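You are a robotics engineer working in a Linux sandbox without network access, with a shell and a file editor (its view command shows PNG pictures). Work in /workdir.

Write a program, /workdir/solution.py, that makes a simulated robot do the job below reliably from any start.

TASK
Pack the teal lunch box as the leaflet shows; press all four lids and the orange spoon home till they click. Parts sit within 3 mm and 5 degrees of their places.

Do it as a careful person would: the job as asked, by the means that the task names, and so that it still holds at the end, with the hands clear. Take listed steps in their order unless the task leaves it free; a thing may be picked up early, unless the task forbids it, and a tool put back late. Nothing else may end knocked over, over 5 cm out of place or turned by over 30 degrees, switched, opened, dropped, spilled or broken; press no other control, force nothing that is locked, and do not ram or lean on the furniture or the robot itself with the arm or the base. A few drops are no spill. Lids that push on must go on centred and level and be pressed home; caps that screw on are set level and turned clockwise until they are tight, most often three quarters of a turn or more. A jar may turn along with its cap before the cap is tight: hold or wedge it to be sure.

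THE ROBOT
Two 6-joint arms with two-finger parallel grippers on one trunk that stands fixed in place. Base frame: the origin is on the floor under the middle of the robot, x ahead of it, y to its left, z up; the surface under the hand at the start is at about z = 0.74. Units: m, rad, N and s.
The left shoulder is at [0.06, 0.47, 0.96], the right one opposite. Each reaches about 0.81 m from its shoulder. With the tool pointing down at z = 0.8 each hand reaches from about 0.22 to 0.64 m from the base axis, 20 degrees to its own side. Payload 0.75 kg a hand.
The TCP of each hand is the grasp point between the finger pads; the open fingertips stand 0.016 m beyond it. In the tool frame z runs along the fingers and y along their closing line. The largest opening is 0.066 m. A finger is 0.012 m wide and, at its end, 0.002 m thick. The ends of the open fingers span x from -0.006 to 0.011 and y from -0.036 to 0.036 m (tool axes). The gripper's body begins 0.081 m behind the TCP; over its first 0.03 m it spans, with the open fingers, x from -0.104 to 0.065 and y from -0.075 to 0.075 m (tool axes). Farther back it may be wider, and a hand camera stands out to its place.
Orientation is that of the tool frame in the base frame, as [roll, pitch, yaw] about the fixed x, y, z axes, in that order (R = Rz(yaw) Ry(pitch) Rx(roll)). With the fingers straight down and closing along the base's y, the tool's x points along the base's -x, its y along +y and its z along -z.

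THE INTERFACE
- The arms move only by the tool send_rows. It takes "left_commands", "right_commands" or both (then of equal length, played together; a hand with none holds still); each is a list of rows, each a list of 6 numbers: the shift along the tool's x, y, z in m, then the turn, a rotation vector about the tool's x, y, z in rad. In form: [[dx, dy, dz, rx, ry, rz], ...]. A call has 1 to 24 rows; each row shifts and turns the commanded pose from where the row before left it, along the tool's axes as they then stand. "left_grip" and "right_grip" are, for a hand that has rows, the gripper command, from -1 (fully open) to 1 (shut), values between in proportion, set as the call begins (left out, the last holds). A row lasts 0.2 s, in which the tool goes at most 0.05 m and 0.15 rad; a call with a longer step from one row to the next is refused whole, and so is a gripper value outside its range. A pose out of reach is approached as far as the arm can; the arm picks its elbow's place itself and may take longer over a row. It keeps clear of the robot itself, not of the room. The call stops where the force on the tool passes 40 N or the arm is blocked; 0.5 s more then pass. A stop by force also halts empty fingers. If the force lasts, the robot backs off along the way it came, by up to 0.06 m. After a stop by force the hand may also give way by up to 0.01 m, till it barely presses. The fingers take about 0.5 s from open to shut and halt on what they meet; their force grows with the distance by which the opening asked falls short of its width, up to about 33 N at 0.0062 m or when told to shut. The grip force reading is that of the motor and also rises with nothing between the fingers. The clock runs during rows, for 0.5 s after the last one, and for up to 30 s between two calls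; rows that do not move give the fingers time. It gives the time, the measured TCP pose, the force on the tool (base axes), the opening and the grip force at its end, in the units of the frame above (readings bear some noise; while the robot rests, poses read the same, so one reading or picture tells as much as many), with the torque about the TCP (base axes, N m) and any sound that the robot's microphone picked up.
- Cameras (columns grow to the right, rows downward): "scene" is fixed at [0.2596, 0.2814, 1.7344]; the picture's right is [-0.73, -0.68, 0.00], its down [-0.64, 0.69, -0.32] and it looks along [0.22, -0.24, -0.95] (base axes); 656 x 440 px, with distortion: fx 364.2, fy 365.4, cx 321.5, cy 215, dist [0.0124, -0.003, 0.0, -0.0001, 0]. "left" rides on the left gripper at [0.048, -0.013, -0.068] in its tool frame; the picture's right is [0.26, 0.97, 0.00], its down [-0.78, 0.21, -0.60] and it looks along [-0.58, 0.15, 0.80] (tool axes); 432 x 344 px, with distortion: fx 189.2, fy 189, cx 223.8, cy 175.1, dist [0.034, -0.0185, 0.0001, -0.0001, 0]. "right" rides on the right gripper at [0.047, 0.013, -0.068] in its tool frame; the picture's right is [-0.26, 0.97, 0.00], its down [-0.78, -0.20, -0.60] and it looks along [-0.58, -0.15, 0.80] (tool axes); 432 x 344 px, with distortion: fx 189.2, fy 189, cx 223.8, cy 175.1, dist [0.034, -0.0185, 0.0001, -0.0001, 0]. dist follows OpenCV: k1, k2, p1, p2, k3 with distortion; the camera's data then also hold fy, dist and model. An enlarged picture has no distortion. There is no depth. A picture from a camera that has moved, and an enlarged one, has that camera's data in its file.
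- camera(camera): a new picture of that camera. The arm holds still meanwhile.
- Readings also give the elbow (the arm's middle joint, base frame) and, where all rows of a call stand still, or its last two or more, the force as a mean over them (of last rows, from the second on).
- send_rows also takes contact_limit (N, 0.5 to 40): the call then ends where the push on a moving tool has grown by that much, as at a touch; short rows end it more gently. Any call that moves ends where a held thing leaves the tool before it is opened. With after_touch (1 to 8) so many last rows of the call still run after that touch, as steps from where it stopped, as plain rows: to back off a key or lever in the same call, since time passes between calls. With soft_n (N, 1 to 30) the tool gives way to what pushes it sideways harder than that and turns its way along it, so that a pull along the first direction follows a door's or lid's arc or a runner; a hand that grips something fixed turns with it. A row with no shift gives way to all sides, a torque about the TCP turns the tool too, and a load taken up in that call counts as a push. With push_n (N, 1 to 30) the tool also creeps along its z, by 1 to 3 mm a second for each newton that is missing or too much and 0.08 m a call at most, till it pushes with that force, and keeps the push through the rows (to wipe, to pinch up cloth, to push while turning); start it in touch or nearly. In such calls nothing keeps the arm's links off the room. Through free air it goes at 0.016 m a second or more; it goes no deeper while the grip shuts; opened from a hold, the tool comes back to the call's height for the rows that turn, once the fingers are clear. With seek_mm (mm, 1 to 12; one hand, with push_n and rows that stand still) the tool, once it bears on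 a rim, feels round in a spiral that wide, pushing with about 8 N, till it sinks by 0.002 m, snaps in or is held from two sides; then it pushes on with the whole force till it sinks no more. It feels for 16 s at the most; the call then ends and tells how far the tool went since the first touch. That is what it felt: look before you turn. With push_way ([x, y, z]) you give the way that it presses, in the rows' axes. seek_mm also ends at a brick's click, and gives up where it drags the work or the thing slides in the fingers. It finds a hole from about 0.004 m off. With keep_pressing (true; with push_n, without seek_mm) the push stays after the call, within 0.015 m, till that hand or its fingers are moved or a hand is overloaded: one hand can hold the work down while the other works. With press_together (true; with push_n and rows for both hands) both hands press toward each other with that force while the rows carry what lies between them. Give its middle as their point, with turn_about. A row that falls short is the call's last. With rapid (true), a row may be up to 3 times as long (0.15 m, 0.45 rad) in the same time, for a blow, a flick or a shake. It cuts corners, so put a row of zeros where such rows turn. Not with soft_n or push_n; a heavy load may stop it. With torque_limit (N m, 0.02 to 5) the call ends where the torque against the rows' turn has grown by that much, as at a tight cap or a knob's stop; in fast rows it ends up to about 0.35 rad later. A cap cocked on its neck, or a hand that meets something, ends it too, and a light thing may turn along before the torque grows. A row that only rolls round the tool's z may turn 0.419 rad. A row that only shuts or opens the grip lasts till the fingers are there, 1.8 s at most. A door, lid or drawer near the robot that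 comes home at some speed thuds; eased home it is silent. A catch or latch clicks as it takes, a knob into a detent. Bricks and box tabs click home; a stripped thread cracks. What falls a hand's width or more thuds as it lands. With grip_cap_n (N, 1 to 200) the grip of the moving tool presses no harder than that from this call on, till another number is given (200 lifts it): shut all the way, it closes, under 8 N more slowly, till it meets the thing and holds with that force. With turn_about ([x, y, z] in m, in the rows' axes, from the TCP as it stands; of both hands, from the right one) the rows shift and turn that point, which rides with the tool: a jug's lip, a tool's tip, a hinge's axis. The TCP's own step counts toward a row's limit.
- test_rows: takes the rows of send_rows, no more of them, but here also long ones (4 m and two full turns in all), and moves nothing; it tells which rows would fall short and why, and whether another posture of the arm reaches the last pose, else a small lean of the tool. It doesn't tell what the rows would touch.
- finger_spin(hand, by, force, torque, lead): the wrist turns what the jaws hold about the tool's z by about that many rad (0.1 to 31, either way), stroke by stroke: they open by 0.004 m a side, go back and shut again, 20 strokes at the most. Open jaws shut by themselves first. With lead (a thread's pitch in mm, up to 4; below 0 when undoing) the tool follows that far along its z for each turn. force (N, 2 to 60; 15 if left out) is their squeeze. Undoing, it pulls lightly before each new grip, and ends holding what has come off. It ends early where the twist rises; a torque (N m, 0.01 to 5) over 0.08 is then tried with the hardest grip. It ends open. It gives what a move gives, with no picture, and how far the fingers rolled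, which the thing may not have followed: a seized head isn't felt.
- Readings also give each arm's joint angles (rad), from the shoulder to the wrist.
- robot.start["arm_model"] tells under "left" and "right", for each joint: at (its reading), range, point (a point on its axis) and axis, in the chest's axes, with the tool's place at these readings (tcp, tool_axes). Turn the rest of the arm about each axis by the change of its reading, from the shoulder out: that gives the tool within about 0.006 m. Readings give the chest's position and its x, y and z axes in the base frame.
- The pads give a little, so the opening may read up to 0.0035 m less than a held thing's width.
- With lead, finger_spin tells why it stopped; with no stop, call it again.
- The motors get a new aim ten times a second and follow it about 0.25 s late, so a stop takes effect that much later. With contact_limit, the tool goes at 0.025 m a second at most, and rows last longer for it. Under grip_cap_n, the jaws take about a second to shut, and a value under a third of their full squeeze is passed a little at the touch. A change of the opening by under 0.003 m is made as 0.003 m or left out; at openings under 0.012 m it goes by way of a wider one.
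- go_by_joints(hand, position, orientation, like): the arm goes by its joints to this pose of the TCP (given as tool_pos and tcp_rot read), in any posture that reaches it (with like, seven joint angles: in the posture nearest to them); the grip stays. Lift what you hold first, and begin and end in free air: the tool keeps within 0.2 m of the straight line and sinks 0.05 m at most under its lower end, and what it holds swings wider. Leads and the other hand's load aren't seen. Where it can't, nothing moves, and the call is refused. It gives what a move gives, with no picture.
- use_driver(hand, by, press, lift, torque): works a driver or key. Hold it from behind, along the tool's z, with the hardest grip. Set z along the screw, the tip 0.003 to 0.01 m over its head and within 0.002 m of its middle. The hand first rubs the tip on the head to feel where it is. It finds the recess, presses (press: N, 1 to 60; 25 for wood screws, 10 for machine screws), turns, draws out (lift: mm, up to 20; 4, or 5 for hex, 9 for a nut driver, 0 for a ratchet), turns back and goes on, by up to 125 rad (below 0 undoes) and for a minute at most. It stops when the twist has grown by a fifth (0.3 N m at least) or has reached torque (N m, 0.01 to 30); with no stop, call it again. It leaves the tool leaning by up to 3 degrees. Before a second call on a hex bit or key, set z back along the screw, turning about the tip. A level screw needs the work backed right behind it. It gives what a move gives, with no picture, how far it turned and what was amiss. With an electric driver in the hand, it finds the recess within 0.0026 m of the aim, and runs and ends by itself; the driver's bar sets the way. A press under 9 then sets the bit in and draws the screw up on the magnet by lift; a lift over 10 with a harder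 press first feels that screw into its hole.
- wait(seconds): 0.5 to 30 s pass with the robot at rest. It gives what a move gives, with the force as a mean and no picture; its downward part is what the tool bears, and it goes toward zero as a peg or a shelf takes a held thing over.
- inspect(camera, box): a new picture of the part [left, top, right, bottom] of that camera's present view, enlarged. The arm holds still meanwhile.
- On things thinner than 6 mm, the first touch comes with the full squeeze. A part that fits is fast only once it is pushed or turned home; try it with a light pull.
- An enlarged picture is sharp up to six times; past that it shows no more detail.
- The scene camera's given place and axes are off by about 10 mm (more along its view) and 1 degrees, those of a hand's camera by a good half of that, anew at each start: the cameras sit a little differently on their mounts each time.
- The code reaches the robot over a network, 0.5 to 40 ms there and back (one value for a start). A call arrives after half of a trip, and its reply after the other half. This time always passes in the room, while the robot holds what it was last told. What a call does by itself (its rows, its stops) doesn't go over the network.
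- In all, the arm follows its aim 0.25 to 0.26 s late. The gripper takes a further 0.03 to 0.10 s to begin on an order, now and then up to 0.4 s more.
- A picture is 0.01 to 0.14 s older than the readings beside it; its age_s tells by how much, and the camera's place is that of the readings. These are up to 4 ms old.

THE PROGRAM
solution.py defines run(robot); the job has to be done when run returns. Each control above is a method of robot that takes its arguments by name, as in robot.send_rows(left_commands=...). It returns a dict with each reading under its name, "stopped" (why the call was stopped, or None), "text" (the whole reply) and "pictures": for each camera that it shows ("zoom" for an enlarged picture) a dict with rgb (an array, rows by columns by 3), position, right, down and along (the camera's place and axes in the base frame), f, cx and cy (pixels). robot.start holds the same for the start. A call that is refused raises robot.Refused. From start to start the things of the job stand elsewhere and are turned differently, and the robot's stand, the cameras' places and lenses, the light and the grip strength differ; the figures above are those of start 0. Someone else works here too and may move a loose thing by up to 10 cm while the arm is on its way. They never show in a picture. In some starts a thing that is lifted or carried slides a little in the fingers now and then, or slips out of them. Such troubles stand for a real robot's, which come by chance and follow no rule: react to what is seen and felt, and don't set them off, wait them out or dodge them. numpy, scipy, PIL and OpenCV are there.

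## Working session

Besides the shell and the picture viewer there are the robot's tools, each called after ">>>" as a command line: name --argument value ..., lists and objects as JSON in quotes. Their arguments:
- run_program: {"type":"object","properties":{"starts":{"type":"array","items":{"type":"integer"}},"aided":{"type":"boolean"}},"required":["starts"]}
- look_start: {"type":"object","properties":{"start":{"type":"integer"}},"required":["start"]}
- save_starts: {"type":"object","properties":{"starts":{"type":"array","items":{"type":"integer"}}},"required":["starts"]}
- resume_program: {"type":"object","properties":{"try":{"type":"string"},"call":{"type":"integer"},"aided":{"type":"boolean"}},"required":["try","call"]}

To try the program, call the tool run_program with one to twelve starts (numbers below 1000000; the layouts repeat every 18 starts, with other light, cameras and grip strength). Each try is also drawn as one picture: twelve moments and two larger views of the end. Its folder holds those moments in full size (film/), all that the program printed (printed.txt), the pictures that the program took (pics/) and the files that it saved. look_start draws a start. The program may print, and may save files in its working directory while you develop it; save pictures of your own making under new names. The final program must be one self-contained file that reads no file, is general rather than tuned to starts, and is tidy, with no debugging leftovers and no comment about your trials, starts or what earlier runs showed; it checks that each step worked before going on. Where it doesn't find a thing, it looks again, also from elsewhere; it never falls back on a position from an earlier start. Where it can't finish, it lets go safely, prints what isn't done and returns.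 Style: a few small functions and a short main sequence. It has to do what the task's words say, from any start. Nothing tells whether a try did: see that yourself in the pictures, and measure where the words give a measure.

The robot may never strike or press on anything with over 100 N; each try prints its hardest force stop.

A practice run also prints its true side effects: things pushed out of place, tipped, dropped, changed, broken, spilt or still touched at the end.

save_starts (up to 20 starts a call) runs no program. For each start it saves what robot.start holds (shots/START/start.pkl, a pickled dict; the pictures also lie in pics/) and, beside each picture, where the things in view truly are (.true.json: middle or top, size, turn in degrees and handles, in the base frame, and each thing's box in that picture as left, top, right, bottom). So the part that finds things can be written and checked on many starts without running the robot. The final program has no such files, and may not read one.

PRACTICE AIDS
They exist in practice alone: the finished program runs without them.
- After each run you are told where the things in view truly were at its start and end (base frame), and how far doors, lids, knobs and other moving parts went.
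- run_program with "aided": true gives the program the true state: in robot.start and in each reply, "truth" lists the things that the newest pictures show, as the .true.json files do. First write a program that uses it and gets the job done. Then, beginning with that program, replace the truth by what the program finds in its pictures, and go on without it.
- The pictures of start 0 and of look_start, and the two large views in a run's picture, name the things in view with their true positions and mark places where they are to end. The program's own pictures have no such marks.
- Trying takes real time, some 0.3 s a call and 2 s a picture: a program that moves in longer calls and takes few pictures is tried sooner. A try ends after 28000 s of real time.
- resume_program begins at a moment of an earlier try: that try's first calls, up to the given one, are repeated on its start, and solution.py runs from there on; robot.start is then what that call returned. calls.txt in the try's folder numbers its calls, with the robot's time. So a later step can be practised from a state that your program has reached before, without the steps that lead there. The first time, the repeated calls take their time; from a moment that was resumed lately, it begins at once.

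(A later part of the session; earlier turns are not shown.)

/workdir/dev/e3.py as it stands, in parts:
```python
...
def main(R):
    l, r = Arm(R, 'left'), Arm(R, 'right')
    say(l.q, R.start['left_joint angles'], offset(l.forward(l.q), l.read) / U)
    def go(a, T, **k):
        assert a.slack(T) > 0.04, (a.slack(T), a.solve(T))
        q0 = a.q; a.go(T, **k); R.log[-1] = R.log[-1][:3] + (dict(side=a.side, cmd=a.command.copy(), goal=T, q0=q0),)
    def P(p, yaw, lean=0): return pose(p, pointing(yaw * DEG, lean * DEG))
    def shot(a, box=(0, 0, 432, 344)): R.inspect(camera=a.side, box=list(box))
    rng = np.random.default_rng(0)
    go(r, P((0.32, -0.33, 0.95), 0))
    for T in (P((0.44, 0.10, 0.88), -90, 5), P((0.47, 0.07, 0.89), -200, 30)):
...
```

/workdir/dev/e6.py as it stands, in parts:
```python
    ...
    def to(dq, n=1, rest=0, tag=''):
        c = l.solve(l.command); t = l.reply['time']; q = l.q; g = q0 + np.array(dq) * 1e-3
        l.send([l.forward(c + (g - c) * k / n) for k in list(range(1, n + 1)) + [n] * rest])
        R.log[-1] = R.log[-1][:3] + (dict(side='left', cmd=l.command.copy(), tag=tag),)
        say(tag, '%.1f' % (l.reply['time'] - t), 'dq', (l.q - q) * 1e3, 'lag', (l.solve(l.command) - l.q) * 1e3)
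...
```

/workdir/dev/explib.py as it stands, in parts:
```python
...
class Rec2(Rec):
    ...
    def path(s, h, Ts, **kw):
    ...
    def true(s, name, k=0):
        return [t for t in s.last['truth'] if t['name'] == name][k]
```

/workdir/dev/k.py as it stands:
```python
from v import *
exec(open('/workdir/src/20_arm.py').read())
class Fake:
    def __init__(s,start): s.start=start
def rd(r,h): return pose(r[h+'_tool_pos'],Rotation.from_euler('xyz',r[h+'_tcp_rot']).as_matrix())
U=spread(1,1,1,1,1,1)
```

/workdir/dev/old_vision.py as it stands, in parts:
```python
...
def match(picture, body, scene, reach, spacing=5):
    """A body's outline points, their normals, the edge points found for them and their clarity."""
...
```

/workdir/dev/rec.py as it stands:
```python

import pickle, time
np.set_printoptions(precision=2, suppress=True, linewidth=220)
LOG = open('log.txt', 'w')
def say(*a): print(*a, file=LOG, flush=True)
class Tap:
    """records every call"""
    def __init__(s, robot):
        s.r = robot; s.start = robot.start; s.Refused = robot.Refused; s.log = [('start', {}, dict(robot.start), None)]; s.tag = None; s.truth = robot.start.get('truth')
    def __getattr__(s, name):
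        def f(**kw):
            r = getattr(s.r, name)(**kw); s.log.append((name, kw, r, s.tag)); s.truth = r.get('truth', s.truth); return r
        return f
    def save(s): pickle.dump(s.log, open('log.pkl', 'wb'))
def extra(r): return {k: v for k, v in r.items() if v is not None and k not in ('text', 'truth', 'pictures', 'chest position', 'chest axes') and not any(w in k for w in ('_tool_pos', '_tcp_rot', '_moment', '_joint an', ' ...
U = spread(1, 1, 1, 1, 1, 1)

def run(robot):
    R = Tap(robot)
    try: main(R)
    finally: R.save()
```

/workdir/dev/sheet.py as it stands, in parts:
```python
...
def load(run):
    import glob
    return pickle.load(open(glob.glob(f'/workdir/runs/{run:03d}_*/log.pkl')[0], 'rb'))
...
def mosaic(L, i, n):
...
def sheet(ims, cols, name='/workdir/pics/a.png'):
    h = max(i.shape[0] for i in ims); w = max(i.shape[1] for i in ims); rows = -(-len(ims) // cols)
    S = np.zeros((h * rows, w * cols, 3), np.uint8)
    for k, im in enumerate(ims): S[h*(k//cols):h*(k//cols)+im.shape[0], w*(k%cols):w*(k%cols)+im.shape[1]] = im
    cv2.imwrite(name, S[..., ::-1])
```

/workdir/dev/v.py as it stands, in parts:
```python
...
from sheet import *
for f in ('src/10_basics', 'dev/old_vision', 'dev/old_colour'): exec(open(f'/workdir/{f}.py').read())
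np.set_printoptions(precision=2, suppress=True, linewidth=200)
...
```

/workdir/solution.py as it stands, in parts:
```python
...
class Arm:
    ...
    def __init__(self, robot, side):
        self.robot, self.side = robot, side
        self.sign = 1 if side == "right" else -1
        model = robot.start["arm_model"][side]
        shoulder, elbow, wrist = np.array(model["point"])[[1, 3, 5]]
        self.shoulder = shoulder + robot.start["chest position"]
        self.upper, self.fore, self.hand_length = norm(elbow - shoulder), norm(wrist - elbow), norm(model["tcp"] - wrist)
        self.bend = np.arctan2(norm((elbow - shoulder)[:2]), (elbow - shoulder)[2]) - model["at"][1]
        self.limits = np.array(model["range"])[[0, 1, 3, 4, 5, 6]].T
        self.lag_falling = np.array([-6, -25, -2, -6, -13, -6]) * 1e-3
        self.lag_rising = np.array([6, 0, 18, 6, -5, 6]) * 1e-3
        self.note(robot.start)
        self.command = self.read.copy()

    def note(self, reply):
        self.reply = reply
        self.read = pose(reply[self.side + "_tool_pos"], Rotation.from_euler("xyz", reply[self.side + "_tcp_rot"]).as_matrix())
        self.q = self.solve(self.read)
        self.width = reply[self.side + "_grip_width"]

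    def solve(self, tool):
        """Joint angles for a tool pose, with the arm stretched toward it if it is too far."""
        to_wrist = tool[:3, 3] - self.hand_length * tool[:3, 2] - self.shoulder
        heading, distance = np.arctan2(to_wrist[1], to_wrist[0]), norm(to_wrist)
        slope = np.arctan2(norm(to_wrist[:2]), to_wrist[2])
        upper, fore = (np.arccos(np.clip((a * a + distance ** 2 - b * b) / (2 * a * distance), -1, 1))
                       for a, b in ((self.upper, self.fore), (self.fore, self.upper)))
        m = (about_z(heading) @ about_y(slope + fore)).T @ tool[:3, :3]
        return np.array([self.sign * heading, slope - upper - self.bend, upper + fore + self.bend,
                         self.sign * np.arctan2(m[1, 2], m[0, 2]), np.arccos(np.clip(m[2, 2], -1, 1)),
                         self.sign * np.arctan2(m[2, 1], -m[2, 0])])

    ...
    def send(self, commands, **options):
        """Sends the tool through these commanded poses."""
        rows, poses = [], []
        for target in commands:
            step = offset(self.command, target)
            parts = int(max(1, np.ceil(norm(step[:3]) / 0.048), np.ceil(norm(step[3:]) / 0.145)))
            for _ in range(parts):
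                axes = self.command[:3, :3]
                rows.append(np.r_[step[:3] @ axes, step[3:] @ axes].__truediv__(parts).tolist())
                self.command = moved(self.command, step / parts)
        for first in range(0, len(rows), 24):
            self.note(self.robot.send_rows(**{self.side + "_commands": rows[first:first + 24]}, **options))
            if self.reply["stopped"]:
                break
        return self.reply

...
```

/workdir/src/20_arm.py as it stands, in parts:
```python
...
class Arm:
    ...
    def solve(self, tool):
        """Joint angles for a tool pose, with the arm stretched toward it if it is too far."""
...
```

```bash
cd /workdir; cp src/20_arm.py dev/old_arm.py; sed -i "s#/workdir/src/20_arm.py#/workdir/dev/old_arm.py#" dev/k.py; cp src/10_basics.py dev/old_basics.py; sed -i "s#'src/10_basics'#'dev/old_basics'#" dev/v.py; rm src/*.py
cat > src/10_basics.py <<'EOF'
"""Packs the teal lunch box as its leaflet shows.

The hand cameras fit the outlines of known shapes to their pictures. This keeps one map of all things and tells where
each hand truly is in it. One hand fetches a part and puts it in while the other one watches.
"""
from collections import namedtuple
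from itertools import product

import cv2
import numpy as np
from scipy.spatial import ConvexHull
from scipy.spatial.transform import Rotation

MM = 0.001
DEG = np.pi / 180
TABLE = 0.74
inv = np.linalg.inv
norm = np.linalg.norm


class Trouble(Exception):
    """A step did not work."""


# ---------------------------------------------------------------- poses

def turn(vector):
    return cv2.Rodrigues(np.array(vector, float))[0]


def about_x(angle):
    return turn((angle, 0, 0))


def about_y(angle):
    return turn((0, angle, 0))


def about_z(angle):
    return turn((0, 0, angle))


def pose(position=(0, 0, 0), rotation=np.eye(3)):
    matrix = np.eye(4)
    matrix[:3, :3], matrix[:3, 3] = rotation, position
    return matrix


def flat(x, y, z, yaw=0.0):
    return pose((x, y, z), about_z(yaw))


def raised(matrix, height):
    return pose((0, 0, height)) @ matrix


def yaw_of(matrix):
    return np.arctan2(matrix[1, 0] - matrix[0, 1], matrix[0, 0] + matrix[1, 1])


def wrap(angle, period=2 * np.pi):
    return (angle + period / 2) % period - period / 2


def apply(matrix, points):
    return np.asarray(points) @ matrix[:3, :3].T + matrix[:3, 3]


def offset(a, b):
    """Shift and turn, in the outer axes, that lead from pose a to pose b."""
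    return np.concatenate([b[:3, 3] - a[:3, 3], Rotation.from_matrix(b[:3, :3] @ a[:3, :3].T).as_rotvec()])


def moved(a, step):
    return pose(a[:3, 3] + step[:3], turn(step[3:]) @ a[:3, :3])


def spread(*values):
    """Three lengths in mm and three angles in degrees, in m and rad."""
    return np.array(values, float) * np.repeat([MM, DEG], 3)


def grid(reaches, steps):
    """Points about the origin, so far along each axis and so far apart."""
    axes = [np.arange(-(reach // step), reach // step + 1) * step for reach, step in np.broadcast(reaches, steps)]
    return np.stack(np.meshgrid(*axes), -1).reshape(-1, len(axes))


class Frame:
    """A pose, in the room or in a parent frame."""

    def __init__(self, local, parent=None):
        self.local, self.parent = local, parent

    @property
    def pose(self):
        return self.local if self.parent is None else self.parent.pose @ self.local

    def chain(self):
        return [self] + (self.parent.chain() if self.parent else [])

    def attach(self, parent):
        self.local, self.parent = (inv(parent.pose) @ self.pose if parent else self.pose), parent
EOF
cat > src/20_shapes.py <<'EOF'


# ---------------------------------------------------------------- shapes, in mm from the middle of a thing's foot

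class Piece:
    """A convex solid. If it has a colour, its outline is looked for; below the height floor it is too vague to measure by."""

    def __init__(self, points, colour=None, solid=True, floor=-np.inf):
        self.points, self.colour, self.floor = np.vstack(points) * MM, colour, floor * MM
        self.middle = (self.points.min(0) + self.points.max(0)) / 2
        self.radius = norm(self.points - self.middle, axis=1).max()
        self.planes = np.unique(ConvexHull(self.points).equations.round(7), axis=0) if solid else None

    def corners(self, pixels):
        return cv2.convexHull(pixels.astype(np.float32), returnPoints=False)[:, 0]

    def hides(self, eye, points):
        rays = points - eye
        hidden = norm(np.cross(rays, self.middle - eye), axis=1) < self.radius * norm(rays, axis=1)
        normals = self.planes[:, :3]
        slope = rays[hidden] @ normals.T + 1e-12
        crossing = -(normals @ eye + self.planes[:, 3] + 0.3 * MM) / slope
        hidden[hidden] = np.where(slope < 0, crossing, 0).max(1) < np.where(slope > 0, crossing, 1).min(1).clip(max=1)
        return hidden


class Line(Piece):
    """A closed edge, with its colour on the left as seen from above."""

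    def __init__(self, points, colour):
        super().__init__(points, colour, solid=False)

    def corners(self, pixels):
        return np.arange(len(pixels))[::-1]


class Body(Frame):
    """A thing. It looks the same after a turn by period; if ends is 2, only details tell one end from the other."""

    def __init__(self, name, pieces, period=2 * np.pi, ends=1):
        super().__init__(np.eye(4))
        self.name, self.pieces, self.period, self.ends = name, pieces, period, ends
        self.points = np.vstack([piece.points for piece in pieces])
        self.radius = norm(self.points[:, :2], axis=1).max()


def circle(radius, z, x=0, y=0):
    angles = np.arange(48) * np.pi / 24
    return np.c_[x + radius * np.cos(angles), y + radius * np.sin(angles), np.full(48, z)]


def rounded(length, width, radius, z):
    angles = (np.arange(4)[:, None] + np.linspace(0, 1, 4)).ravel() * np.pi / 2
    centres = np.repeat([(1, 1), (-1, 1), (-1, -1), (1, -1)], 4, axis=0) * (length / 2 - radius, width / 2 - radius)
    return np.c_[centres + radius * np.c_[np.cos(angles), np.sin(angles)], np.full(16, z)]


def slab(length, width, radius, *levels):
    """A rounded block; each level is a height and how far the sides stand in there."""
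    return [rounded(length - 2 * inset, width - 2 * inset, max(radius - inset, 0.1), z) for z, inset in levels]


def lathe(*levels):
    return [circle(radius, z) for z, radius in levels]


def block(xs, ys, zs):
    return list(product(xs, ys, zs))


def box_shape():
    pieces = [Piece(slab(228, 158, 5.6, (1, 0), (57.3, 0), (58, 0.7)), "teal", solid=False, floor=15),
              Line(rounded(227.6, 157.6, 5.4, 57.8), "bright"), Line(rounded(222.4, 152.4, 2.8, 57.8)[::-1], "bright"),
              Piece(block((-111, 111), (-76, 76), (0, 4)))]
    for side in (1, -1):
        pieces += [Piece(block((111 * side, 114 * side), (-76, 76), (0, 58))),
                   Piece(block((-111, 111), (76 * side, 79 * side), (0, 58))),
                   Piece(block((107 * side, 111 * side), (8, 17), (4, 50))),
                   Piece(block((17.5 + 16 * side, 26.5 + 16 * side), (-76, -72), (4, 50)))]
    return pieces + [Line(circle(r, z, x, 45), "any") for x in (-70, 0, 70) for r, z in ((23.25, 4.3), (25.06, 8.1))]


def divider_shape(length, ribs=()):
    half = length / 2
    top = [(-half, -1.5, 46), (half, -1.5, 46), (half, 1.5, 46), (-half, 1.5, 46)]
    return ([Piece(block((-half, half), (-1.5, 1.5), (0, 46)), "cream", floor=17), Line(top, "bright")]
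            + [Piece(block((x - 1, x + 1), (-5.5, -1), (0, 39)), "any") for x in ribs])


def box_lid_shape():
    clips = [block((30 * end, 38 * end), (-50 + 6.2 * side, -50 + 9 * side), (9, 18.5)) for end in (1, -1) for side in (1, -1)]
    return [Piece(slab(232, 162, 7.7, (6, 0.5), (6.5, 0), (8.5, 0), (9, 0.5)), "teal"),
            Piece(slab(221, 151, 3, (0, 0), (6, 0))),
            Piece(slab(90, 15, 2, (9, 0), (25, 0), (26.4, 0.6), (27, 2)), "cream"),
            Piece(block((-50, -47), (-60, -40), (9, 17)), "cream")] + [Piece(clip, "cream") for clip in clips]


def spoon_shape():
    bowl = np.vstack(lathe((0, 4), (1.5, 8.5), (4, 12.5), (7.5, 15.3), (10.5, 16))) * (21 / 16, 1, 1) + (45.5, 0, 0)
    return [Piece(block((-66.5, 26), (-6, 6), (0, 10)), "orange"), Piece(bowl, "orange")]


def pot_shape(colour):
    return [Piece(lathe((0, 21.2), (1.2, 22.4), (39.3, 25), (40, 24.4)), colour)]


def pot_lid_shape(colour):
    return [Piece(lathe((0, 28.5), (10, 28.5), (11, 27.5)), colour)]


def burrito_shape():
    half = np.vstack(lathe((43, 18), (49.5, 15.5), (52, 11.5)))[:, [2, 0, 1]] + (0, 0, 18)
    return [Piece([half, half * (-1, 1, 1)], "foil")]


def ice_shape():
    return [Piece(slab(72, 20, 3, (0, 3), (0.9, 0.9), (3, 0), (42, 0), (44.1, 0.9), (45, 3)), "blue")]


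def mandarin_shape():
    return [Piece(lathe(*zip((0, 2, 6, 12, 18, 25, 31, 35, 37), (12, 18, 22.6, 24.85, 25, 24.2, 21.5, 16, 10))), "orange")]


def tray_shape(width, colour):
    return [Piece(slab(width, 350, 14, (1, 0), (9, 0)), colour, solid=False), Piece(slab(width, 350, 14, (0, 0), (4, 0)))]


def finger_section(side, behind):
    """The corners of a finger so far behind its tip, in the tool's axes and with the fingers shut."""
    return block((-1.04 - 0.34 * behind, 8.6 + 0.206 * behind),
                 (side * (0.1 + 0.088 * behind), side * (1.6 + 0.43 * behind)), [16 - behind])


def finger_shape(side):
    return [Piece(finger_section(side, 0) + finger_section(side, 34), "dark"),
            Piece(block((-15, 18), (side * 1, side * 19), [-16]) + block((-33, 30), (side * 2, side * 28), (-34, -66)))]


def palm_shape():
    return [Piece(block((-104, 65), (-75, 75), (-130, -81))), Piece(block((-45, 45), (-45, 45), (-260, -130)))]
EOF
cat > src/30_vision.py <<'EOF'


# ---------------------------------------------------------------- fitting shapes to pictures

HUES = {  # each colour's range, as a stretch in the plane of warmth and greenness
    "teal": (-0.2 + 0.19j, -0.8 + 0.5j), "blue": (-0.6, -1.3), "green": (0.2 + 0.55j, 0.95 + 0.62j),
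    "red": (0.85 - 0.28j, 1.9 - 0.38j), "yellow": (1.35 + 0.45j, 2.3 + 0.85j), "orange": (1.35 + 0.14j, 2.4 + 0.3j),
    "wood": (0.6 + 0.08j, 0.95 + 0.13j), "foil": (0.05 + 0.02j, 0.35 + 0.05j),
}
DETAILS = ("bright", "any")  # edges that show only in some light

Outline = namedtuple("Outline", "body piece points normals")


def likeness(rgb, colour):
    """A measure that is higher by one or more on a thing of this colour than beside it."""
    red, green, blue = np.moveaxis(np.log(rgb + 8), -1, 0)
    if colour == "bright":
        return 8 * green
    if colour == "dark":
        return -3 * np.maximum(red, np.maximum(green, blue))
    if colour == "cream":
        return 2.5 * red + 5 * np.minimum(red - blue, 0.45)
    start, end = HUES[colour]
    hue = red - blue + 1j * (green - (red + blue) / 2) - start
    return -2 * np.log(np.abs(hue - (hue / (end - start)).real.clip(0, 1) * (end - start)) + 0.15)


class Picture:
    """An undistorted picture and the frame of the camera that took it."""

    def __init__(self, data, camera):
        self.rgb = cv2.GaussianBlur(data["rgb"].astype(np.float32), (0, 0), 0.7)
        self.f, self.centre, self.camera = data["f"], np.array([data["cx"], data["cy"]]), camera
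        self.size = np.array(self.rgb.shape[1::-1])
        self.maps = {}

    def project(self, points):
        local = apply(inv(self.camera.pose), points)
        depth = np.maximum(local[..., 2], 5 * MM)
        return local[..., :2] / depth[..., None] * self.f + self.centre, depth

    def contains(self, pixels):
        return ((pixels > 3) & (pixels < self.size - 4)).all(-1)

    def likeness(self, colour, x, y):
        if colour not in self.maps:
            self.maps[colour] = likeness(self.rgb, colour).astype(np.float32).ravel()
        column, row = (np.clip(value + 0.5, 0, size - 1).astype(np.int32) for value, size in zip((x, y), self.size))
        return self.maps[colour].take(row * self.size[0] + column)


def outline(picture, body, piece, spacing):
    """Points along a piece's outline, in the body's frame, with their outward normals in the picture."""
    pixels, depth = picture.project(apply(body.pose, piece.points))
    first = piece.corners(pixels)
    second = np.roll(first, -1)
    steps = pixels[second] - pixels[first]
    lengths = np.minimum(norm(steps, axis=1), 3000) * (np.minimum(depth[first], depth[second]) > 5 * MM) + 1e-9
    ends = np.cumsum(lengths)
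    along = np.arange(spacing / 2, ends[-1], spacing)
    side = np.searchsorted(ends, along)
    a, b, share = first[side], second[side], 1 - (ends[side] - along) / lengths[side]
    share = (share * depth[a] / (share * depth[a] + (1 - share) * depth[b]))[:, None]
    normals = steps[side][:, ::-1] * (1, -1) / norm(steps[side], axis=1)[:, None]
    return Outline(body, piece, (1 - share) * piece.points[a] + share * piece.points[b], normals)


def trace(picture, bodies, scene, fine=False, spacing=5, crop=True):
    """The outlines of bodies, as far as the scene leaves them in sight."""
    lines = [outline(picture, body, piece, spacing) for body in bodies for piece in body.pieces
             if piece.colour and (fine or piece.colour not in DETAILS)]
    world = np.vstack([np.zeros((0, 3))] + [apply(line.body.pose, line.points) for line in lines])
    seen = picture.contains(picture.project(world)[0]) | (not crop)
    for body in scene:
        back = inv(body.pose)
        eye, local = apply(back, picture.camera.pose[:3, 3]), apply(back, world)
        for piece in body.pieces:
            if piece.planes is not None:
                seen[seen] = ~piece.hides(eye, local[seen])
    traced = []
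    for line, keep in zip(lines, np.split(seen, np.cumsum([len(line.points) for line in lines]))):
        keep = keep & ((line.points[:, 2] > line.piece.floor) | (not fine))
        if keep.any():
            traced.append(line._replace(points=line.points[keep], normals=line.normals[keep]))
    return traced


def contrast(picture, lines, shifts, margin, count):
    """For each shift of the lines, the share of about count of their points that lie within margin of a fitting edge."""
    back = inv(picture.camera.pose)
    every = max(1, sum(len(line.points) for line in lines) // count)
    total, used, first = np.zeros(len(shifts)), 0, 0
    for line in lines:
        points, normals = line.points[first::every], line.normals[first::every].astype(np.float32)
        first = (first - len(line.points)) % every
        local = apply(back @ line.body.pose, points).astype(np.float32)
        x, y, z = (a[:, None] + b for a, b in zip((shifts @ back[:3, :3].T).astype(np.float32).T, local.T))
        scale = np.float32(picture.f) / np.maximum(z, 0.02)
        x, y = x * scale + np.float32(picture.centre[0]), y * scale + np.float32(picture.centre[1])
        dx, dy = normals.T * np.float32(margin)
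        inside, outside = (picture.likeness(line.piece.colour, x + k * dx, y + k * dy) for k in (-1, 1))
        total, used = total + np.clip(inside - outside, -0.3, 1).sum(1), used + len(points)
    return total / max(used, 1)


def best_shifts(picture, lines, shifts, margin):
    """The shifts that lay the lines best on the picture, with their scores, best first."""
    shifts = shifts[np.argsort(-contrast(picture, lines, shifts, margin, 12 + 2 * len(lines)))[:60 + len(shifts) // 30]]
    scores = (contrast(picture, lines, shifts, margin, 150) + 0.3 * contrast(picture, lines, shifts, margin / 2, 150)) / 1.3
    order = np.argsort(-scores)
    return shifts[order], scores[order]


def find_edges(picture, line, reach):
    """For each point of a line, the likeliest edge within reach pixels across it, and how clear that is (0 to 1)."""
    pixels = picture.project(apply(line.body.pose, line.points))[0]
    steps = np.arange(-reach - 3, reach + 3.1, 0.5)
    ray = pixels[:, None] + steps[:, None] * line.normals[:, None]
    profile = sum(cv2.remap(picture.rgb, (ray + aside * line.normals[:, None, ::-1] * (1, -1)).astype(np.float32), None,
                            cv2.INTER_LINEAR, borderMode=cv2.BORDER_REPLICATE) for aside in (-1.5, 0, 1.5)) / 3
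    slope = norm(profile[:, 8:-4] - profile[:, 4:-8], axis=2) / (profile[:, 6:-6].max(2) + 40)
    clarity, score = np.minimum(slope / 0.1, 1), np.sqrt(slope) * np.exp(-0.5 * (steps[6:-6] / reach) ** 2)
    if line.piece.colour != "any":
        like = likeness(profile, line.piece.colour)
        fall = np.clip(like[:, 2:-10] - like[:, 10:-2], 0, 1)
        clarity, score = clarity * np.clip(2 * fall - 0.3, 0, 1), score * fall
    peak = np.pad((slope[:, 1:-1] >= slope[:, :-2]) & (slope[:, 1:-1] > slope[:, 2:]), ((0, 0), (1, 1)))
    row, best = np.arange(len(pixels)), np.argmax(score * peak, 1).clip(1, None)
    low, top, high = (slope[row, best + k] for k in (-1, 0, 1))
    shift = steps[6 + best] + 0.25 * np.clip((high - low) / np.maximum(2 * top - low - high, 1e-6), -1, 1)
    return pixels + line.normals * shift[:, None], clarity[row, best] * peak[row, best] * (clarity[row, best] > 0.3)


def misses(picture, line, edges):
    """How many pixels a line's points lie outside their edges, and how that changes as they shift and turn about the origin."""
    world = apply(line.body.pose, line.points)
    pixels, depth = picture.project(world)
    slope = np.c_[line.normals * picture.f, -((pixels - picture.centre) * line.normals).sum(1)] / depth[:, None]
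    slope = slope @ picture.camera.pose[:3, :3].T
    return ((pixels - edges) * line.normals).sum(1), np.c_[slope, np.cross(world, slope)]


def lever(frame):
    """The shift and turn about the origin that a small step of a frame amounts to."""
    axes = frame.parent.pose[:3, :3] if frame.parent else np.eye(3)
    return np.block([[axes, np.cross(frame.pose[:3, 3], axes, axis=0)], [np.zeros((3, 3)), axes]])


class Match:
    """How a body's outline agrees with pictures."""

    def __init__(self):
        self.hits = self.count = self.merit = 0

    def add(self, good, detail):
        self.merit += good.sum() - 0.5 * (~good).sum()
        if not detail:
            self.hits, self.count = self.hits + good.sum(), self.count + len(good)

    @property
    def share(self):
        return self.hits / (self.count + 4)


def fit(pictures, bodies, scene, free, reaches=(6, 4, 2, 2)):
    """Moves the free frames, given with the doubt in their poses, till the bodies fit the pictures. Gives each body's match."""
    frames, priors = list(free), [frame.local for frame in free]
    stiffness = np.maximum(np.concatenate(list(free.values())), 1e-7) ** -2
    for reach in reaches:
        sights = [(picture, line, *find_edges(picture, line, reach))
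                  for picture in pictures for line in trace(picture, bodies, scene, fine=reach < 4)]
        for scale in (0.6 * reach, 0.3 * reach):
            hessian = np.diag(stiffness)
            gradient = stiffness * np.concatenate([offset(prior, frame.local) for prior, frame in zip(priors, frames)])
            levers = [lever(frame) for frame in frames]
            for picture, line, edges, clarity in sights:
                miss, slope = misses(picture, line, edges)
                weighted = slope.T * clarity / (1 + (miss / scale) ** 2) ** 2 / max(1, scale) ** 2
                seen, seeing = line.body.chain(), picture.camera.chain()
                effect = np.hstack([((frame in seen) - (frame in seeing)) * matrix for frame, matrix in zip(frames, levers)])
                hessian += effect.T @ (weighted @ slope) @ effect
                gradient += effect.T @ (weighted @ miss)
            for frame, step in zip(frames, np.linalg.solve(hessian, -gradient).reshape(-1, 6)):
                frame.local = moved(frame.local, step)
    matches = {body: Match() for body in bodies}
    for picture, line, edges, clarity in sights:
        matches[line.body].add((np.abs(misses(picture, line, edges)[0]) < 1.3) & (clarity > 0), line.piece.colour in DETAILS)
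    return matches
EOF
cat > dev/w.py <<'EOF'
# offline helpers on top of the real sources
import sys, glob, pickle, time, json, os
sys.path.insert(0, '/workdir/dev')
from sheet import load, pic, mosaic, sheet
for f in sorted(glob.glob('/workdir/src/*.py')): exec(compile(open(f).read(), f, 'exec'))
np.set_printoptions(precision=2, suppress=True, linewidth=200)
U = spread(1, 1, 1, 1, 1, 1)
def given(p): return pose(p['position'], Rotation.from_matrix(np.array([p['right'], p['down'], p['along']]).T).as_matrix())
def draw(P, bodies, scene, k=1, reach=2, gamma=0.7):
    im = (255 * (np.clip(P.rgb, 0, 255) / 255) ** gamma).astype(np.uint8)
    im = cv2.resize(im, None, fx=k, fy=k, interpolation=cv2.INTER_CUBIC)
    for l in trace(P, bodies, scene, fine=True):
        e, c = find_edges(P, l, reach); m = misses(P, l, e)[0]; px = P.project(apply(l.body.pose, l.points))[0]
        for u, mm, cc in zip(px, m, c):
            col = (0, 255, 0) if cc > 0 and abs(mm) < 0.6 else (255, 255, 0) if cc > 0 and abs(mm) < 1.3 else (255, 0, 0) if cc > 0 else (255, 0, 255)
            cv2.circle(im, tuple(np.round(((u + .5) * k - .5) * 8).astype(int)), 7, col, -1, cv2.LINE_AA, 3)
    return im
def ms(M): return ' '.join(f'{b.name[:9]}:{m.share:.2f}/{m.count}' for b, m in M.items() if m.count)
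def at(b, x, y, z, yaw=0): b.local = flat(x, y, z, yaw * DEG); return b
EOF
./p <<'EOF'
from w import *
L=load(5); M=[mosaic(L,i,3) for i in (67,78,89,102)]; C=pickle.load(open('dev/cams5c.pkl','rb'))
def small(m,s): 
    q=dict(m); q['rgb']=cv2.resize(m['rgb'],None,fx=s,fy=s,interpolation=cv2.INTER_AREA); q['f']=m['f']*s; q['cx']=(m['cx']+.5)*s-.5; q['cy']=(m['cy']+.5)*s-.5; return q
S=[at(Body('lid',box_lid_shape()),.339,-.243,.744,-87),at(Body('long',divider_shape(221,(3,9,35,41))),.504,-.233,.744,-87),at(Body('s1',divider_shape(86)),.555,-.170,.744,-87),at(Body('s2',divider_shape(86)),.562,-.289,.744,-87),
 at(Body('spoon',spoon_shape()),.458,-.236,.744,-87),at(Body('tray',tray_shape(268,'dark')),.424,-.2385,.74,-87),at(Body('box',box_shape()),.475,.045,.74,-90)]
ims=[]
for m,c,i in zip(M,C,(67,78,89,102)):
    P=Picture(small(m,.5),Frame(c)); r=[x[2] for x in L[:i] if 'right_tool_pos' in x[2]][-1]
    tool=Frame(inv(pose(r['right_tool_pos'],Rotation.from_euler('xyz',r['right_tcp_rot']).as_matrix()))@given(m),None); tool=Frame(inv(tool.local),P.camera)
    F=[Body('f',finger_shape(s)) for s in (1,-1)]
    for f,s in zip(F,(1,-1)): f.parent=tool; f.local=pose((0,s*.033,0))
    t=time.time(); print(ms(fit([P],S,S+F,{P.camera:spread(3,3,3,1,1,1),**{b:spread(1,1,0,0,0,.5) for b in S}})),time.time()-t,offset(c,P.camera.pose)/U)
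    print(ms(fit([P],F,F,{tool:spread(4,4,4,.5,.5,.5)},(16,12,8,6,4,2,2))))
    ims.append(draw(P,S+F,S+F,1.25))
sheet(ims,2)
for b in S: print(b.name,b.local[:3,3]*1000,yaw_of(b.local)/DEG)
EOF
```

```text
lid:0.93/278 long:0.94/61 s1:0.43/3 s2:0.43/3 spoon:0.91/77 tray:0.80/143 0.06728053092956543 [-0.65 -0.    0.23  0.03 -0.07  0.26]
f:0.00/38 f:0.52/40
lid:0.92/288 long:0.90/36 s2:0.20/1 spoon:0.63/34 tray:0.85/175 0.06544351577758789 [-0.23 -0.57  0.41  0.15 -0.    0.25]
f:0.09/41 f:0.49/43
lid:0.97/141 long:0.83/48 s1:0.86/24 s2:0.71/34 spoon:0.84/95 tray:0.91/102 0.05657315254211426 [ 0.78 -0.26  0.41  0.2   0.18  0.28]
f:0.07/42 f:0.74/42
lid:0.87/130 long:0.85/42 s1:0.91/39 s2:0.90/47 spoon:0.79/91 tray:0.91/130 box:0.64/7 0.0722959041595459 [ 0.12  1.6  -0.08 -0.07  0.14  0.3 ]
f:0.12/38 f:0.38/38
lid [ 338.87 -242.54  744.  ] -86.74868796843215
long [ 504.24 -233.52  744.  ] -86.66235292119501
s1 [ 555.67 -170.08  744.  ] -86.71379948181134
s2 [ 562.56 -289.87  744.  ] -86.71167340698209
spoon [ 458.04 -236.22  744.  ] -86.71143176400828
tray [ 421.74 -236.82  740.  ] -86.65639878394798
box [475.88  44.46 740.  ] -89.9373465413847
```

View /workdir/pics/a.png

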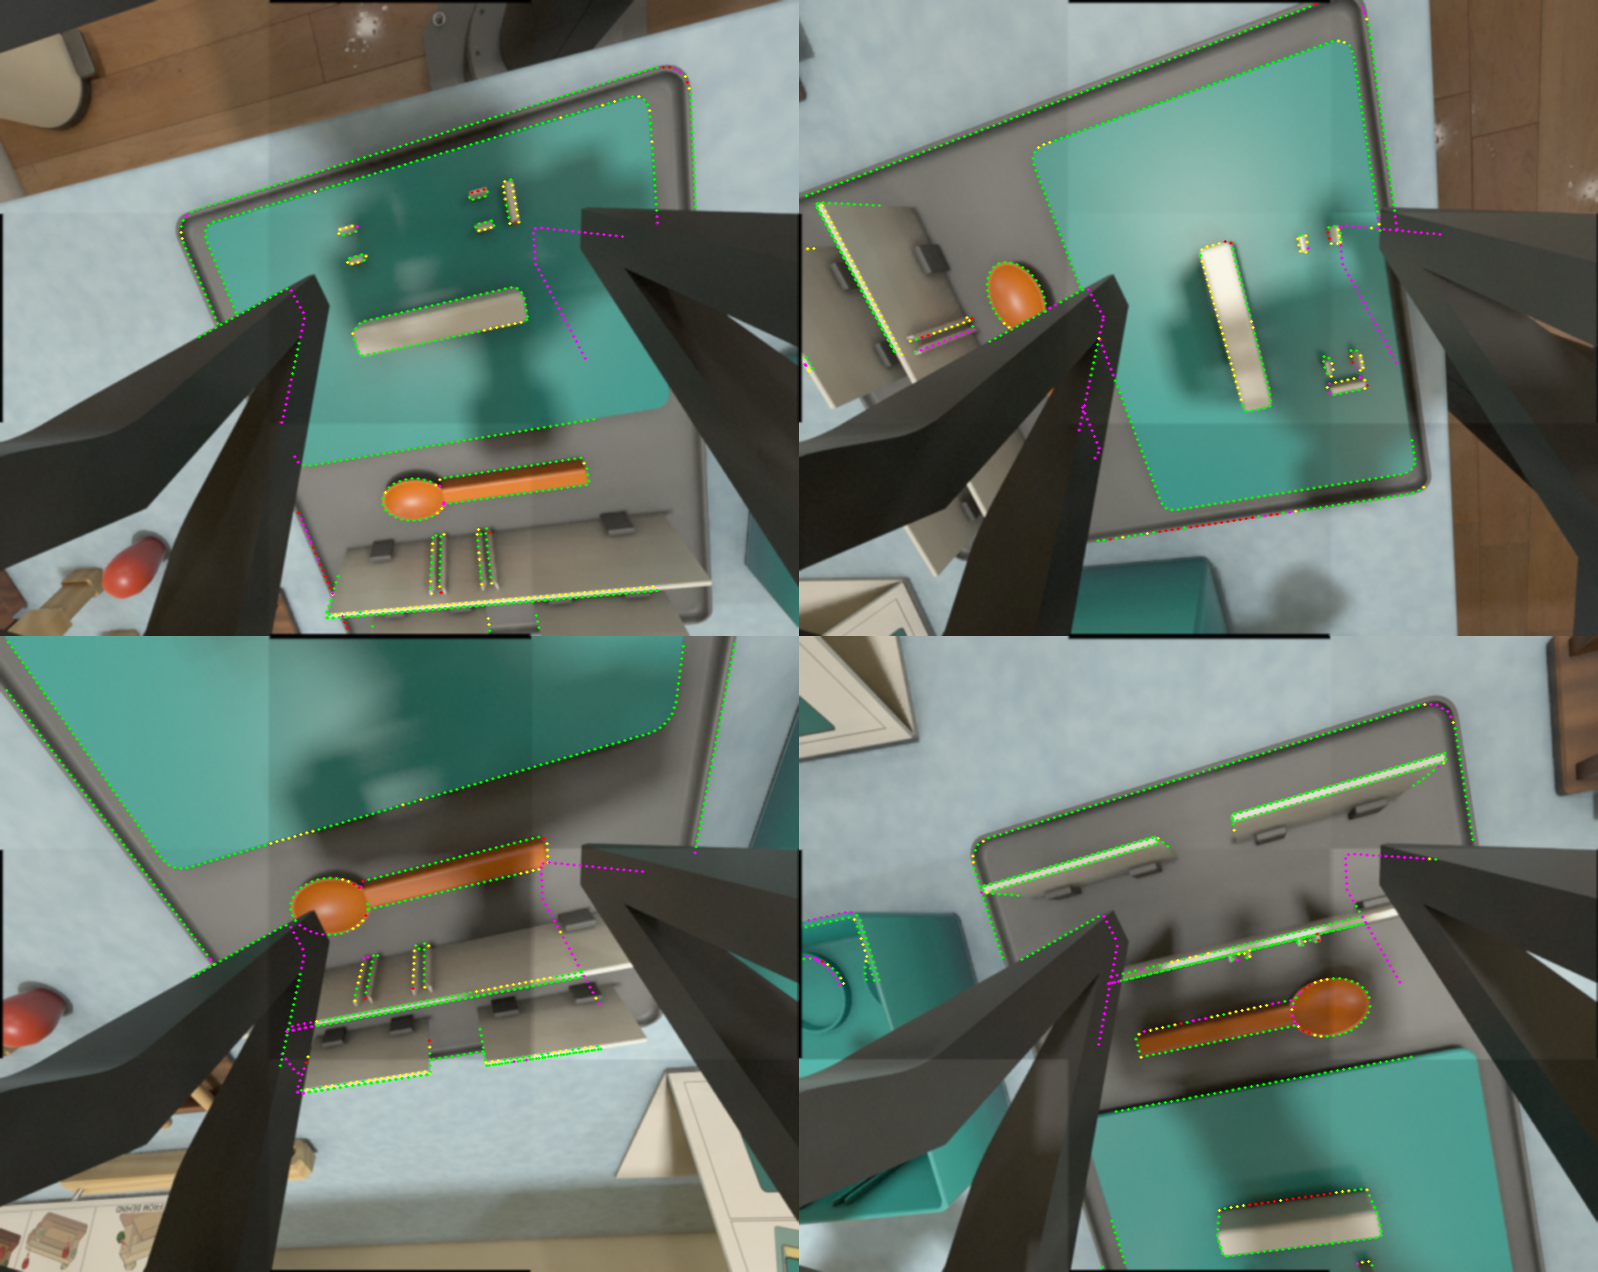

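```bash
cd /workdir; cat > src/40_arm.py <<'EOF'


# ---------------------------------------------------------------- arms and hands

class Arm:
    """Kinematics of one arm, and moves that allow for the sag and the friction of its joints. Poses are as read."""

    STIFFNESS = np.array([43, 230, 180, 12, 60, 10])

    def __init__(self, robot, side):
        self.robot, self.side, self.sign = robot, side, 1 if side == "right" else -1
        model = robot.start["arm_model"][side]
        shoulder, elbow, wrist = np.array(model["point"])[[1, 3, 5]]
        self.shoulder = shoulder + robot.start["chest position"]
        self.upper, self.fore, self.length = norm(elbow - shoulder), norm(wrist - elbow), norm(model["tcp"] - wrist)
        self.bend = np.arctan2(norm((elbow - shoulder)[:2]), (elbow - shoulder)[2]) - model["at"][1]
        self.limits = np.delete(model["range"], 2, axis=0).T
        self.lead = np.array([[-5, -23, -5, -5, -13, -5], [5, 4, 19, 5, -2, 5]]) * 1e-3  # of a falling and a rising joint's aim
        self.note(robot.start)
        self.command = self.read

    def note(self, reply):
        """Takes the joint angles from both kinds of reading."""
        joints = np.delete(reply[self.side + "_joint angles"], 2)
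        tool = pose(reply[self.side + "_tool_pos"], Rotation.from_euler("xyz", reply[self.side + "_tcp_rot"]).as_matrix())
        weights = np.repeat([3, 0.6], 3)
        slopes = self.jacobian(joints) * weights[:, None]
        self.q = joints + np.linalg.solve(slopes.T @ slopes + np.eye(6), slopes.T @ (weights * offset(self.forward(joints), tool)))
        self.read, self.reply, self.width = self.forward(self.q), reply, reply[self.side + "_grip_width"]

    def forward(self, q):
        base = about_z(self.sign * q[0])
        upper, fore = base @ about_y(q[1] + self.bend), base @ about_y(q[1] + q[2])
        tool = fore @ about_z(self.sign * q[3]) @ about_y(q[4]) @ about_z(self.sign * q[5])
        return pose(self.shoulder + self.upper * upper[:, 2] + self.fore * fore[:, 2] + self.length * tool[:, 2], tool)

    def jacobian(self, q):
        return np.array([offset(self.forward(q), self.forward(q + step)) for step in 1e-5 * np.eye(6)]).T / 1e-5

    def solve(self, tool):
        """Joint angles for a tool pose, with the arm stretched toward it if it is too far."""
        to_wrist = tool[:3, 3] - self.length * tool[:3, 2] - self.shoulder
        heading, distance = np.arctan2(to_wrist[1], to_wrist[0]), norm(to_wrist)
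        slope = np.arctan2(norm(to_wrist[:2]), to_wrist[2])
        upper, fore = (np.arccos(min((a * a + distance ** 2 - b * b) / (2 * a * distance), 1))
                       for a, b in ((self.upper, self.fore), (self.fore, self.upper)))
        m = (about_z(heading) @ about_y(slope + fore)).T @ tool[:3, :3]
        return np.array([self.sign * heading, slope - upper - self.bend, upper + fore + self.bend,
                         self.sign * np.arctan2(m[1, 2], m[0, 2]), np.arccos(min(m[2, 2], 1)),
                         self.sign * np.arctan2(m[2, 1], -m[2, 0])])

    def slack(self, q):
        """How far the joints stay from their ends, from a stretched arm and from a straight wrist."""
        return min((q - self.limits[0]).min(), (self.limits[1] - q).min(), (q[2] - self.bend - 0.12) / 2, q[4] - 0.15)

    def nearest(self, tool):
        """Joint angles for a tool pose that is drawn toward the shoulder as far as it is out of reach."""
        inward = (self.shoulder - tool[:3, 3]) * (1, 1, 0)
        for share in np.arange(0, 0.3, 0.002):
            q = self.solve(pose(share * inward) @ tool)
            if q[1] < self.limits[1, 1] - 0.015 and q[2] > self.bend + 0.14:
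                break
        return q

    def way(self, start, goal, speed):
        """Joint angles, row by row, for a straight way on which the tool turns about the vertical as its wrist allows."""
        shift, change = goal[:3, 3] - start[:3, 3], goal[:3, :3] @ start[:3, :3].T
        short = yaw_of(change)
        tilt, ways = Rotation.from_matrix(about_z(-short) @ change).as_rotvec(), []
        for spin in (short, short - np.copysign(2 * np.pi, short))[:1 + (abs(short) > 0.05)]:
            count = int(max(norm(shift) / (0.2 * speed), (abs(spin) + norm(tilt)) / 0.11)) + 2
            shares = np.cumsum(np.r_[0.5, np.ones(count - 2), 0.5]) / (count - 1)
            ways.append([self.nearest(pose(start[:3, 3] + s * shift, about_z(s * spin) @ turn(s * tilt) @ start[:3, :3]))
                         for s in shares])
        return min(ways, key=lambda way: np.abs(np.diff([self.solve(start)] + way, axis=0)).sum())

    def send(self, aims, **options):
        """Commands these joint angles, row by row. Tells whether the arm got through them."""
        rows = []
        for aim in aims:
            step = offset(self.command, self.forward(np.clip(aim, self.limits[0] + 0.004, self.limits[1] - 0.004)))
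            parts = int(max(norm(step[:3]) / 0.049, norm(step[3:]) / 0.148)) + 1
            for _ in range(parts):
                rows.append((step.reshape(2, 3) @ self.command[:3, :3] / parts).ravel().tolist())
                self.command = moved(self.command, step / parts)
        for first in range(0, len(rows), 24):
            self.note(self.robot.send_rows(**{self.side + "_commands": rows[first:first + 24]}, **options))
            if self.reply["stopped"]:
                self.command = self.read
                return False
        return True

    def follow(self, way):
        """Goes through these joint angles. Each joint's aim leads by what that joint last needed when it turned that way."""
        aims, last, sense, run = [self.solve(self.command)], self.q, np.zeros(6), np.zeros(6)
        for q in way:
            step = (q - last) * (np.abs(q - last) > 0.001)
            run = np.where(step * sense < 0, 0, run) + np.abs(step)
            last, sense = last + step, np.where(step != 0, np.sign(step), sense)
            aims.append(np.where(sense != 0, q + np.where(sense > 0, self.lead[1], self.lead[0]), aims[-1]))
        if not self.send(aims[1:] + aims[-1:]):
            return False
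        error = np.clip(way[-1] - self.q, -0.012, 0.012) * (run > 0.008)
        self.lead += 0.8 * error * np.array([sense < 0, sense > 0])
        return True

    def relax(self, **options):
        """Takes all strain off the tool where it stands."""
        self.send([self.q + self.lead.mean(0)] * 2, **options)


class Hand(Arm):
    """An arm with its gripper and camera. Poses are those of the map: the bias is what the readings lack."""

    OPENINGS = (0, 4, 15.8, 33.1, 50, 65.9), (1, 0.9, 0.5, 0, -0.5, -1)

    def __init__(self, robot, side):
        self.bias, self.doubt, self.tool = np.zeros(6), 1.0, Frame(np.eye(4))
        self.fingers, self.palm = [Body("finger", finger_shape(way)) for way in (1, -1)], Body("palm", palm_shape())
        for body in self.fingers + [self.palm]:
            body.parent = self.tool
        super().__init__(robot, side)
        self.lens = robot.start["pictures"][side]
        axes = Rotation.from_matrix(np.transpose([self.lens[key] for key in ("right", "down", "along")])).as_matrix()
        self.camera = Frame(inv(self.read) @ pose(self.lens["position"], axes), self.tool)
        self.mount_known, self.load = False, None

    def note(self, reply):
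        super().note(reply)
        step = offset(self.tool.local, moved(self.read, self.bias))
        self.doubt = min(1.0, self.doubt + norm(step[:3]) / 0.25 + norm(step[3:]) / 1.5)
        self.tool.local = moved(self.read, self.bias)
        for finger, way in zip(self.fingers, (1, -1)):
            finger.local = pose((0, way * self.width / 2, 0))

    def spread(self):
        """How far off the tool's pose may be after the way since it was last seen."""
        return spread(8, 8, 8, 1.8, 1.8, 1.8) * (0.03 + self.doubt)

    def trust(self):
        """Takes the tool's fitted pose as true."""
        self.bias, self.doubt = offset(self.read, self.tool.local), 0.0

    def joints(self, tool):
        return self.solve(moved(tool, -self.bias))

    def go(self, *goals, speed=0.2):
        stops = [self.read] + [moved(goal, -self.bias) for goal in goals]
        return self.follow([q for start, goal in zip(stops, stops[1:]) for q in self.way(start, goal, speed)])

    def grip(self, width, squeeze=200):
        order = float(np.interp(width / MM, *self.OPENINGS))
        self.send([self.solve(self.command)] * (4 if squeeze > 8 else 9), grip_cap_n=squeeze, **{self.side + "_grip": order})

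    def picture(self, points=None):
        """A picture of the whole view, or of the part of it that shows these points."""
        whole = Picture(self.lens, self.camera)
        size, middle = whole.size, whole.size / 2
        if points is not None:
            pixels = np.clip(whole.project(points)[0], 0, size)
            size = size * np.clip(((np.ptp(pixels, axis=0) + 10 + 24 * self.doubt) / size).max(), 0.25, 1)
            middle = np.clip((pixels.min(0) + pixels.max(0)) / 2, size / 2, whole.size - size / 2)
        box = np.round(np.r_[middle - size / 2, middle + size / 2]).astype(int).tolist()
        return Picture(self.robot.inspect(camera=self.side, box=box)["pictures"]["zoom"], self.camera)

    def view(self, spot, distance, elevation, bearing):
        """The tool pose from which the camera sees spot clear of the fingers."""
        rotation = about_z(bearing) @ about_y(np.pi / 2 + elevation + 12 * DEG)
        gaze = about_z(bearing) @ about_y(elevation)[:, 0]
        return pose(spot - distance * gaze - rotation @ self.camera.local[:3, 3], rotation)

    def find_mount(self, picture):
        """Finds from the empty fingers how the camera sits on the gripper."""
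        given, gripper = self.camera.local, self.fingers + [self.palm]
        shifts, _ = best_shifts(picture, trace(picture, self.fingers, gripper, spacing=2), grid([15 * MM] * 3, 1.2 * MM), 3)
        self.camera.local = pose(-shifts[0] @ self.tool.pose[:3, :3]) @ given
        matches = fit([picture], self.fingers, gripper, {self.camera: spread(3, 3, 3, 0.4, 0.4, 0.4)})
        self.mount_known = min(match.share for match in matches.values()) > 0.55
        if not self.mount_known:
            self.camera.local = given
EOF
cat > dev/e7.py <<'EOF'
def main(R):
    H = {s: Hand(R, s) for s in ('left', 'right')}
    T = {t['name']: t for t in R.start['truth']}
    box = np.array(T['teal lunch box']['centre']); lid = np.array(T['lunch box lid']['centre'])
    board = np.array([box[0] - .03, lid[1] + .535, .75]); tray = lid + (.085, 0, 0)
    def shot(h, tag, spot, d, el, be, half=None):
        R.tag = tag; g = h.view(spot, d, el * DEG, be * DEG); say(tag, h.joints(g), h.slack(h.joints(g)))
        ok = h.go(g); say(ok, offset(g, h.tool.pose) / U, h.lead * 1000)
        h.picture()
        if half: h.picture(spot + grid(half + (0,), half + (1,)))
    l, r = H['left'], H['right']
    shot(l, 'wideL', np.array([.47, .2, .75]), .55, 65, 0)
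    shot(l, 'board', board, .55, 65, -10, (.19, .13))
    shot(l, 'boxL', box, .45, 68, -45, (.14, .14))
    shot(l, 'watchL', box - (.1, 0, 0), .45, 36, -60, (.14, .14))
    shot(r, 'wideR', box - (.03, .14, 0), .55, 65, 10)
    shot(r, 'tray', tray, .55, 62, 10, (.19, .15))
    shot(r, 'watchR', box - (.1, 0, 0), .45, 36, 60, (.14, .14))
    R.tag = 'scene'; R.camera(camera='scene')
EOF
cat > mk <<'EOF'
#!/bin/bash
# mk dev/x.py : solution.py = sources + recorder + experiment
cd /workdir; cat src/*.py dev/rec.py "$@" > solution.py; python3 -m py_compile solution.py
EOF
chmod +x mk; ./mk dev/e7.py; ./p <<'EOF'
from w import *
S=pickle.load(open('shots/3/start.pkl','rb'))
class F: start=S
for side,spot,d,el,be in (('left',(.47,.2,.75),.55,65,0),('left',(.5,.39,.75),.55,65,-10),('left',(.53,.14,.75),.45,68,-45),('left',(.5,-.01,.75),.45,68,-45),('left',(.38,.14,.77),.45,36,-60),('right',(.38,-.01,.77),.45,36,60),('right',(.5,0,.75),.55,65,10),('right',(.49,-.15,.75),.55,62,10)):
    h=Hand(F,side); g=h.view(np.array(spot),d,el*DEG,be*DEG); q=h.joints(g); h.tool.local=g; print(side,g[:3,3],q,h.slack(q),Picture(h.lens,h.camera).project(np.array(spot))[0], len(h.way(h.read,g,.2)))
EOF
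```

```text
left [0.3  0.21 1.19] [ 0.92 -0.03  1.17 -0.19  1.86  0.85] 0.34009154541719044 [212.9  86.3] 8
left [0.34 0.43 1.19] [ 0.13 -0.33  1.47  0.01  1.77 -0.04] 0.42868248268871456 [212.9  86.3] 7
left [0.46 0.23 1.11] [ 0.53  0.3   1.01  0.04  1.66 -0.25] 0.3471748895206226 [212.9  86.3] 10
left [0.43 0.08 1.11] [ 0.82  0.78  0.2  -0.01  1.99  0.03] -0.06 [212.9  86.3] 10
left [0.25 0.39 1.02] [-0.29 -0.77  2.52  0.75  1.29 -1.51] 0.5885778933190036 [212.9  86.3] 18
right [ 0.25 -0.26  1.02] [ 0.64 -0.66  2.47  0.43  0.69 -0.65] 0.5443594250345674 [234.9   86.65] 18
right [ 0.33 -0.04  1.19] [ 1.07  0.64  0.2  -0.21  2.15  0.77] -0.06 [234.9   86.65] 6
right [ 0.3  -0.2   1.18] [ 0.95 -0.05  1.23 -0.2   1.75  0.72] 0.4478212808420663 [234.9   86.65] 7
```

```bash
cd /workdir; python3 - <<'EOF'
s=open('src/40_arm.py').read()
a=s.index('    def view(self'); b=s.index('    def find_mount')
s=s[:a]+'''    def view(self, spot, distance, elevation, bearing):
        """The tool pose from which the camera sees spot clear of the fingers, drawn toward the shoulder if need be."""
        eye = spot - distance * about_z(bearing) @ about_y(elevation)[:, 0]
        for _ in range(30):
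            x, y, z = spot - eye
            rotation = about_z(np.arctan2(y, x)) @ about_y(np.pi / 2 + np.arctan2(-z, np.hypot(x, y)) + 12 * DEG)
            tool = pose(eye - rotation @ self.camera.local[:3, 3], rotation)
            if self.slack(self.joints(tool)) > 0.15:
                break
            eye = eye + 0.04 * (self.shoulder + (0.2, 0, 0.15) - eye)
        return tool

'''+s[b:]
open('src/40_arm.py','w').write(s)
EOF
./mk dev/e7.py
```

```text
(no output)
```

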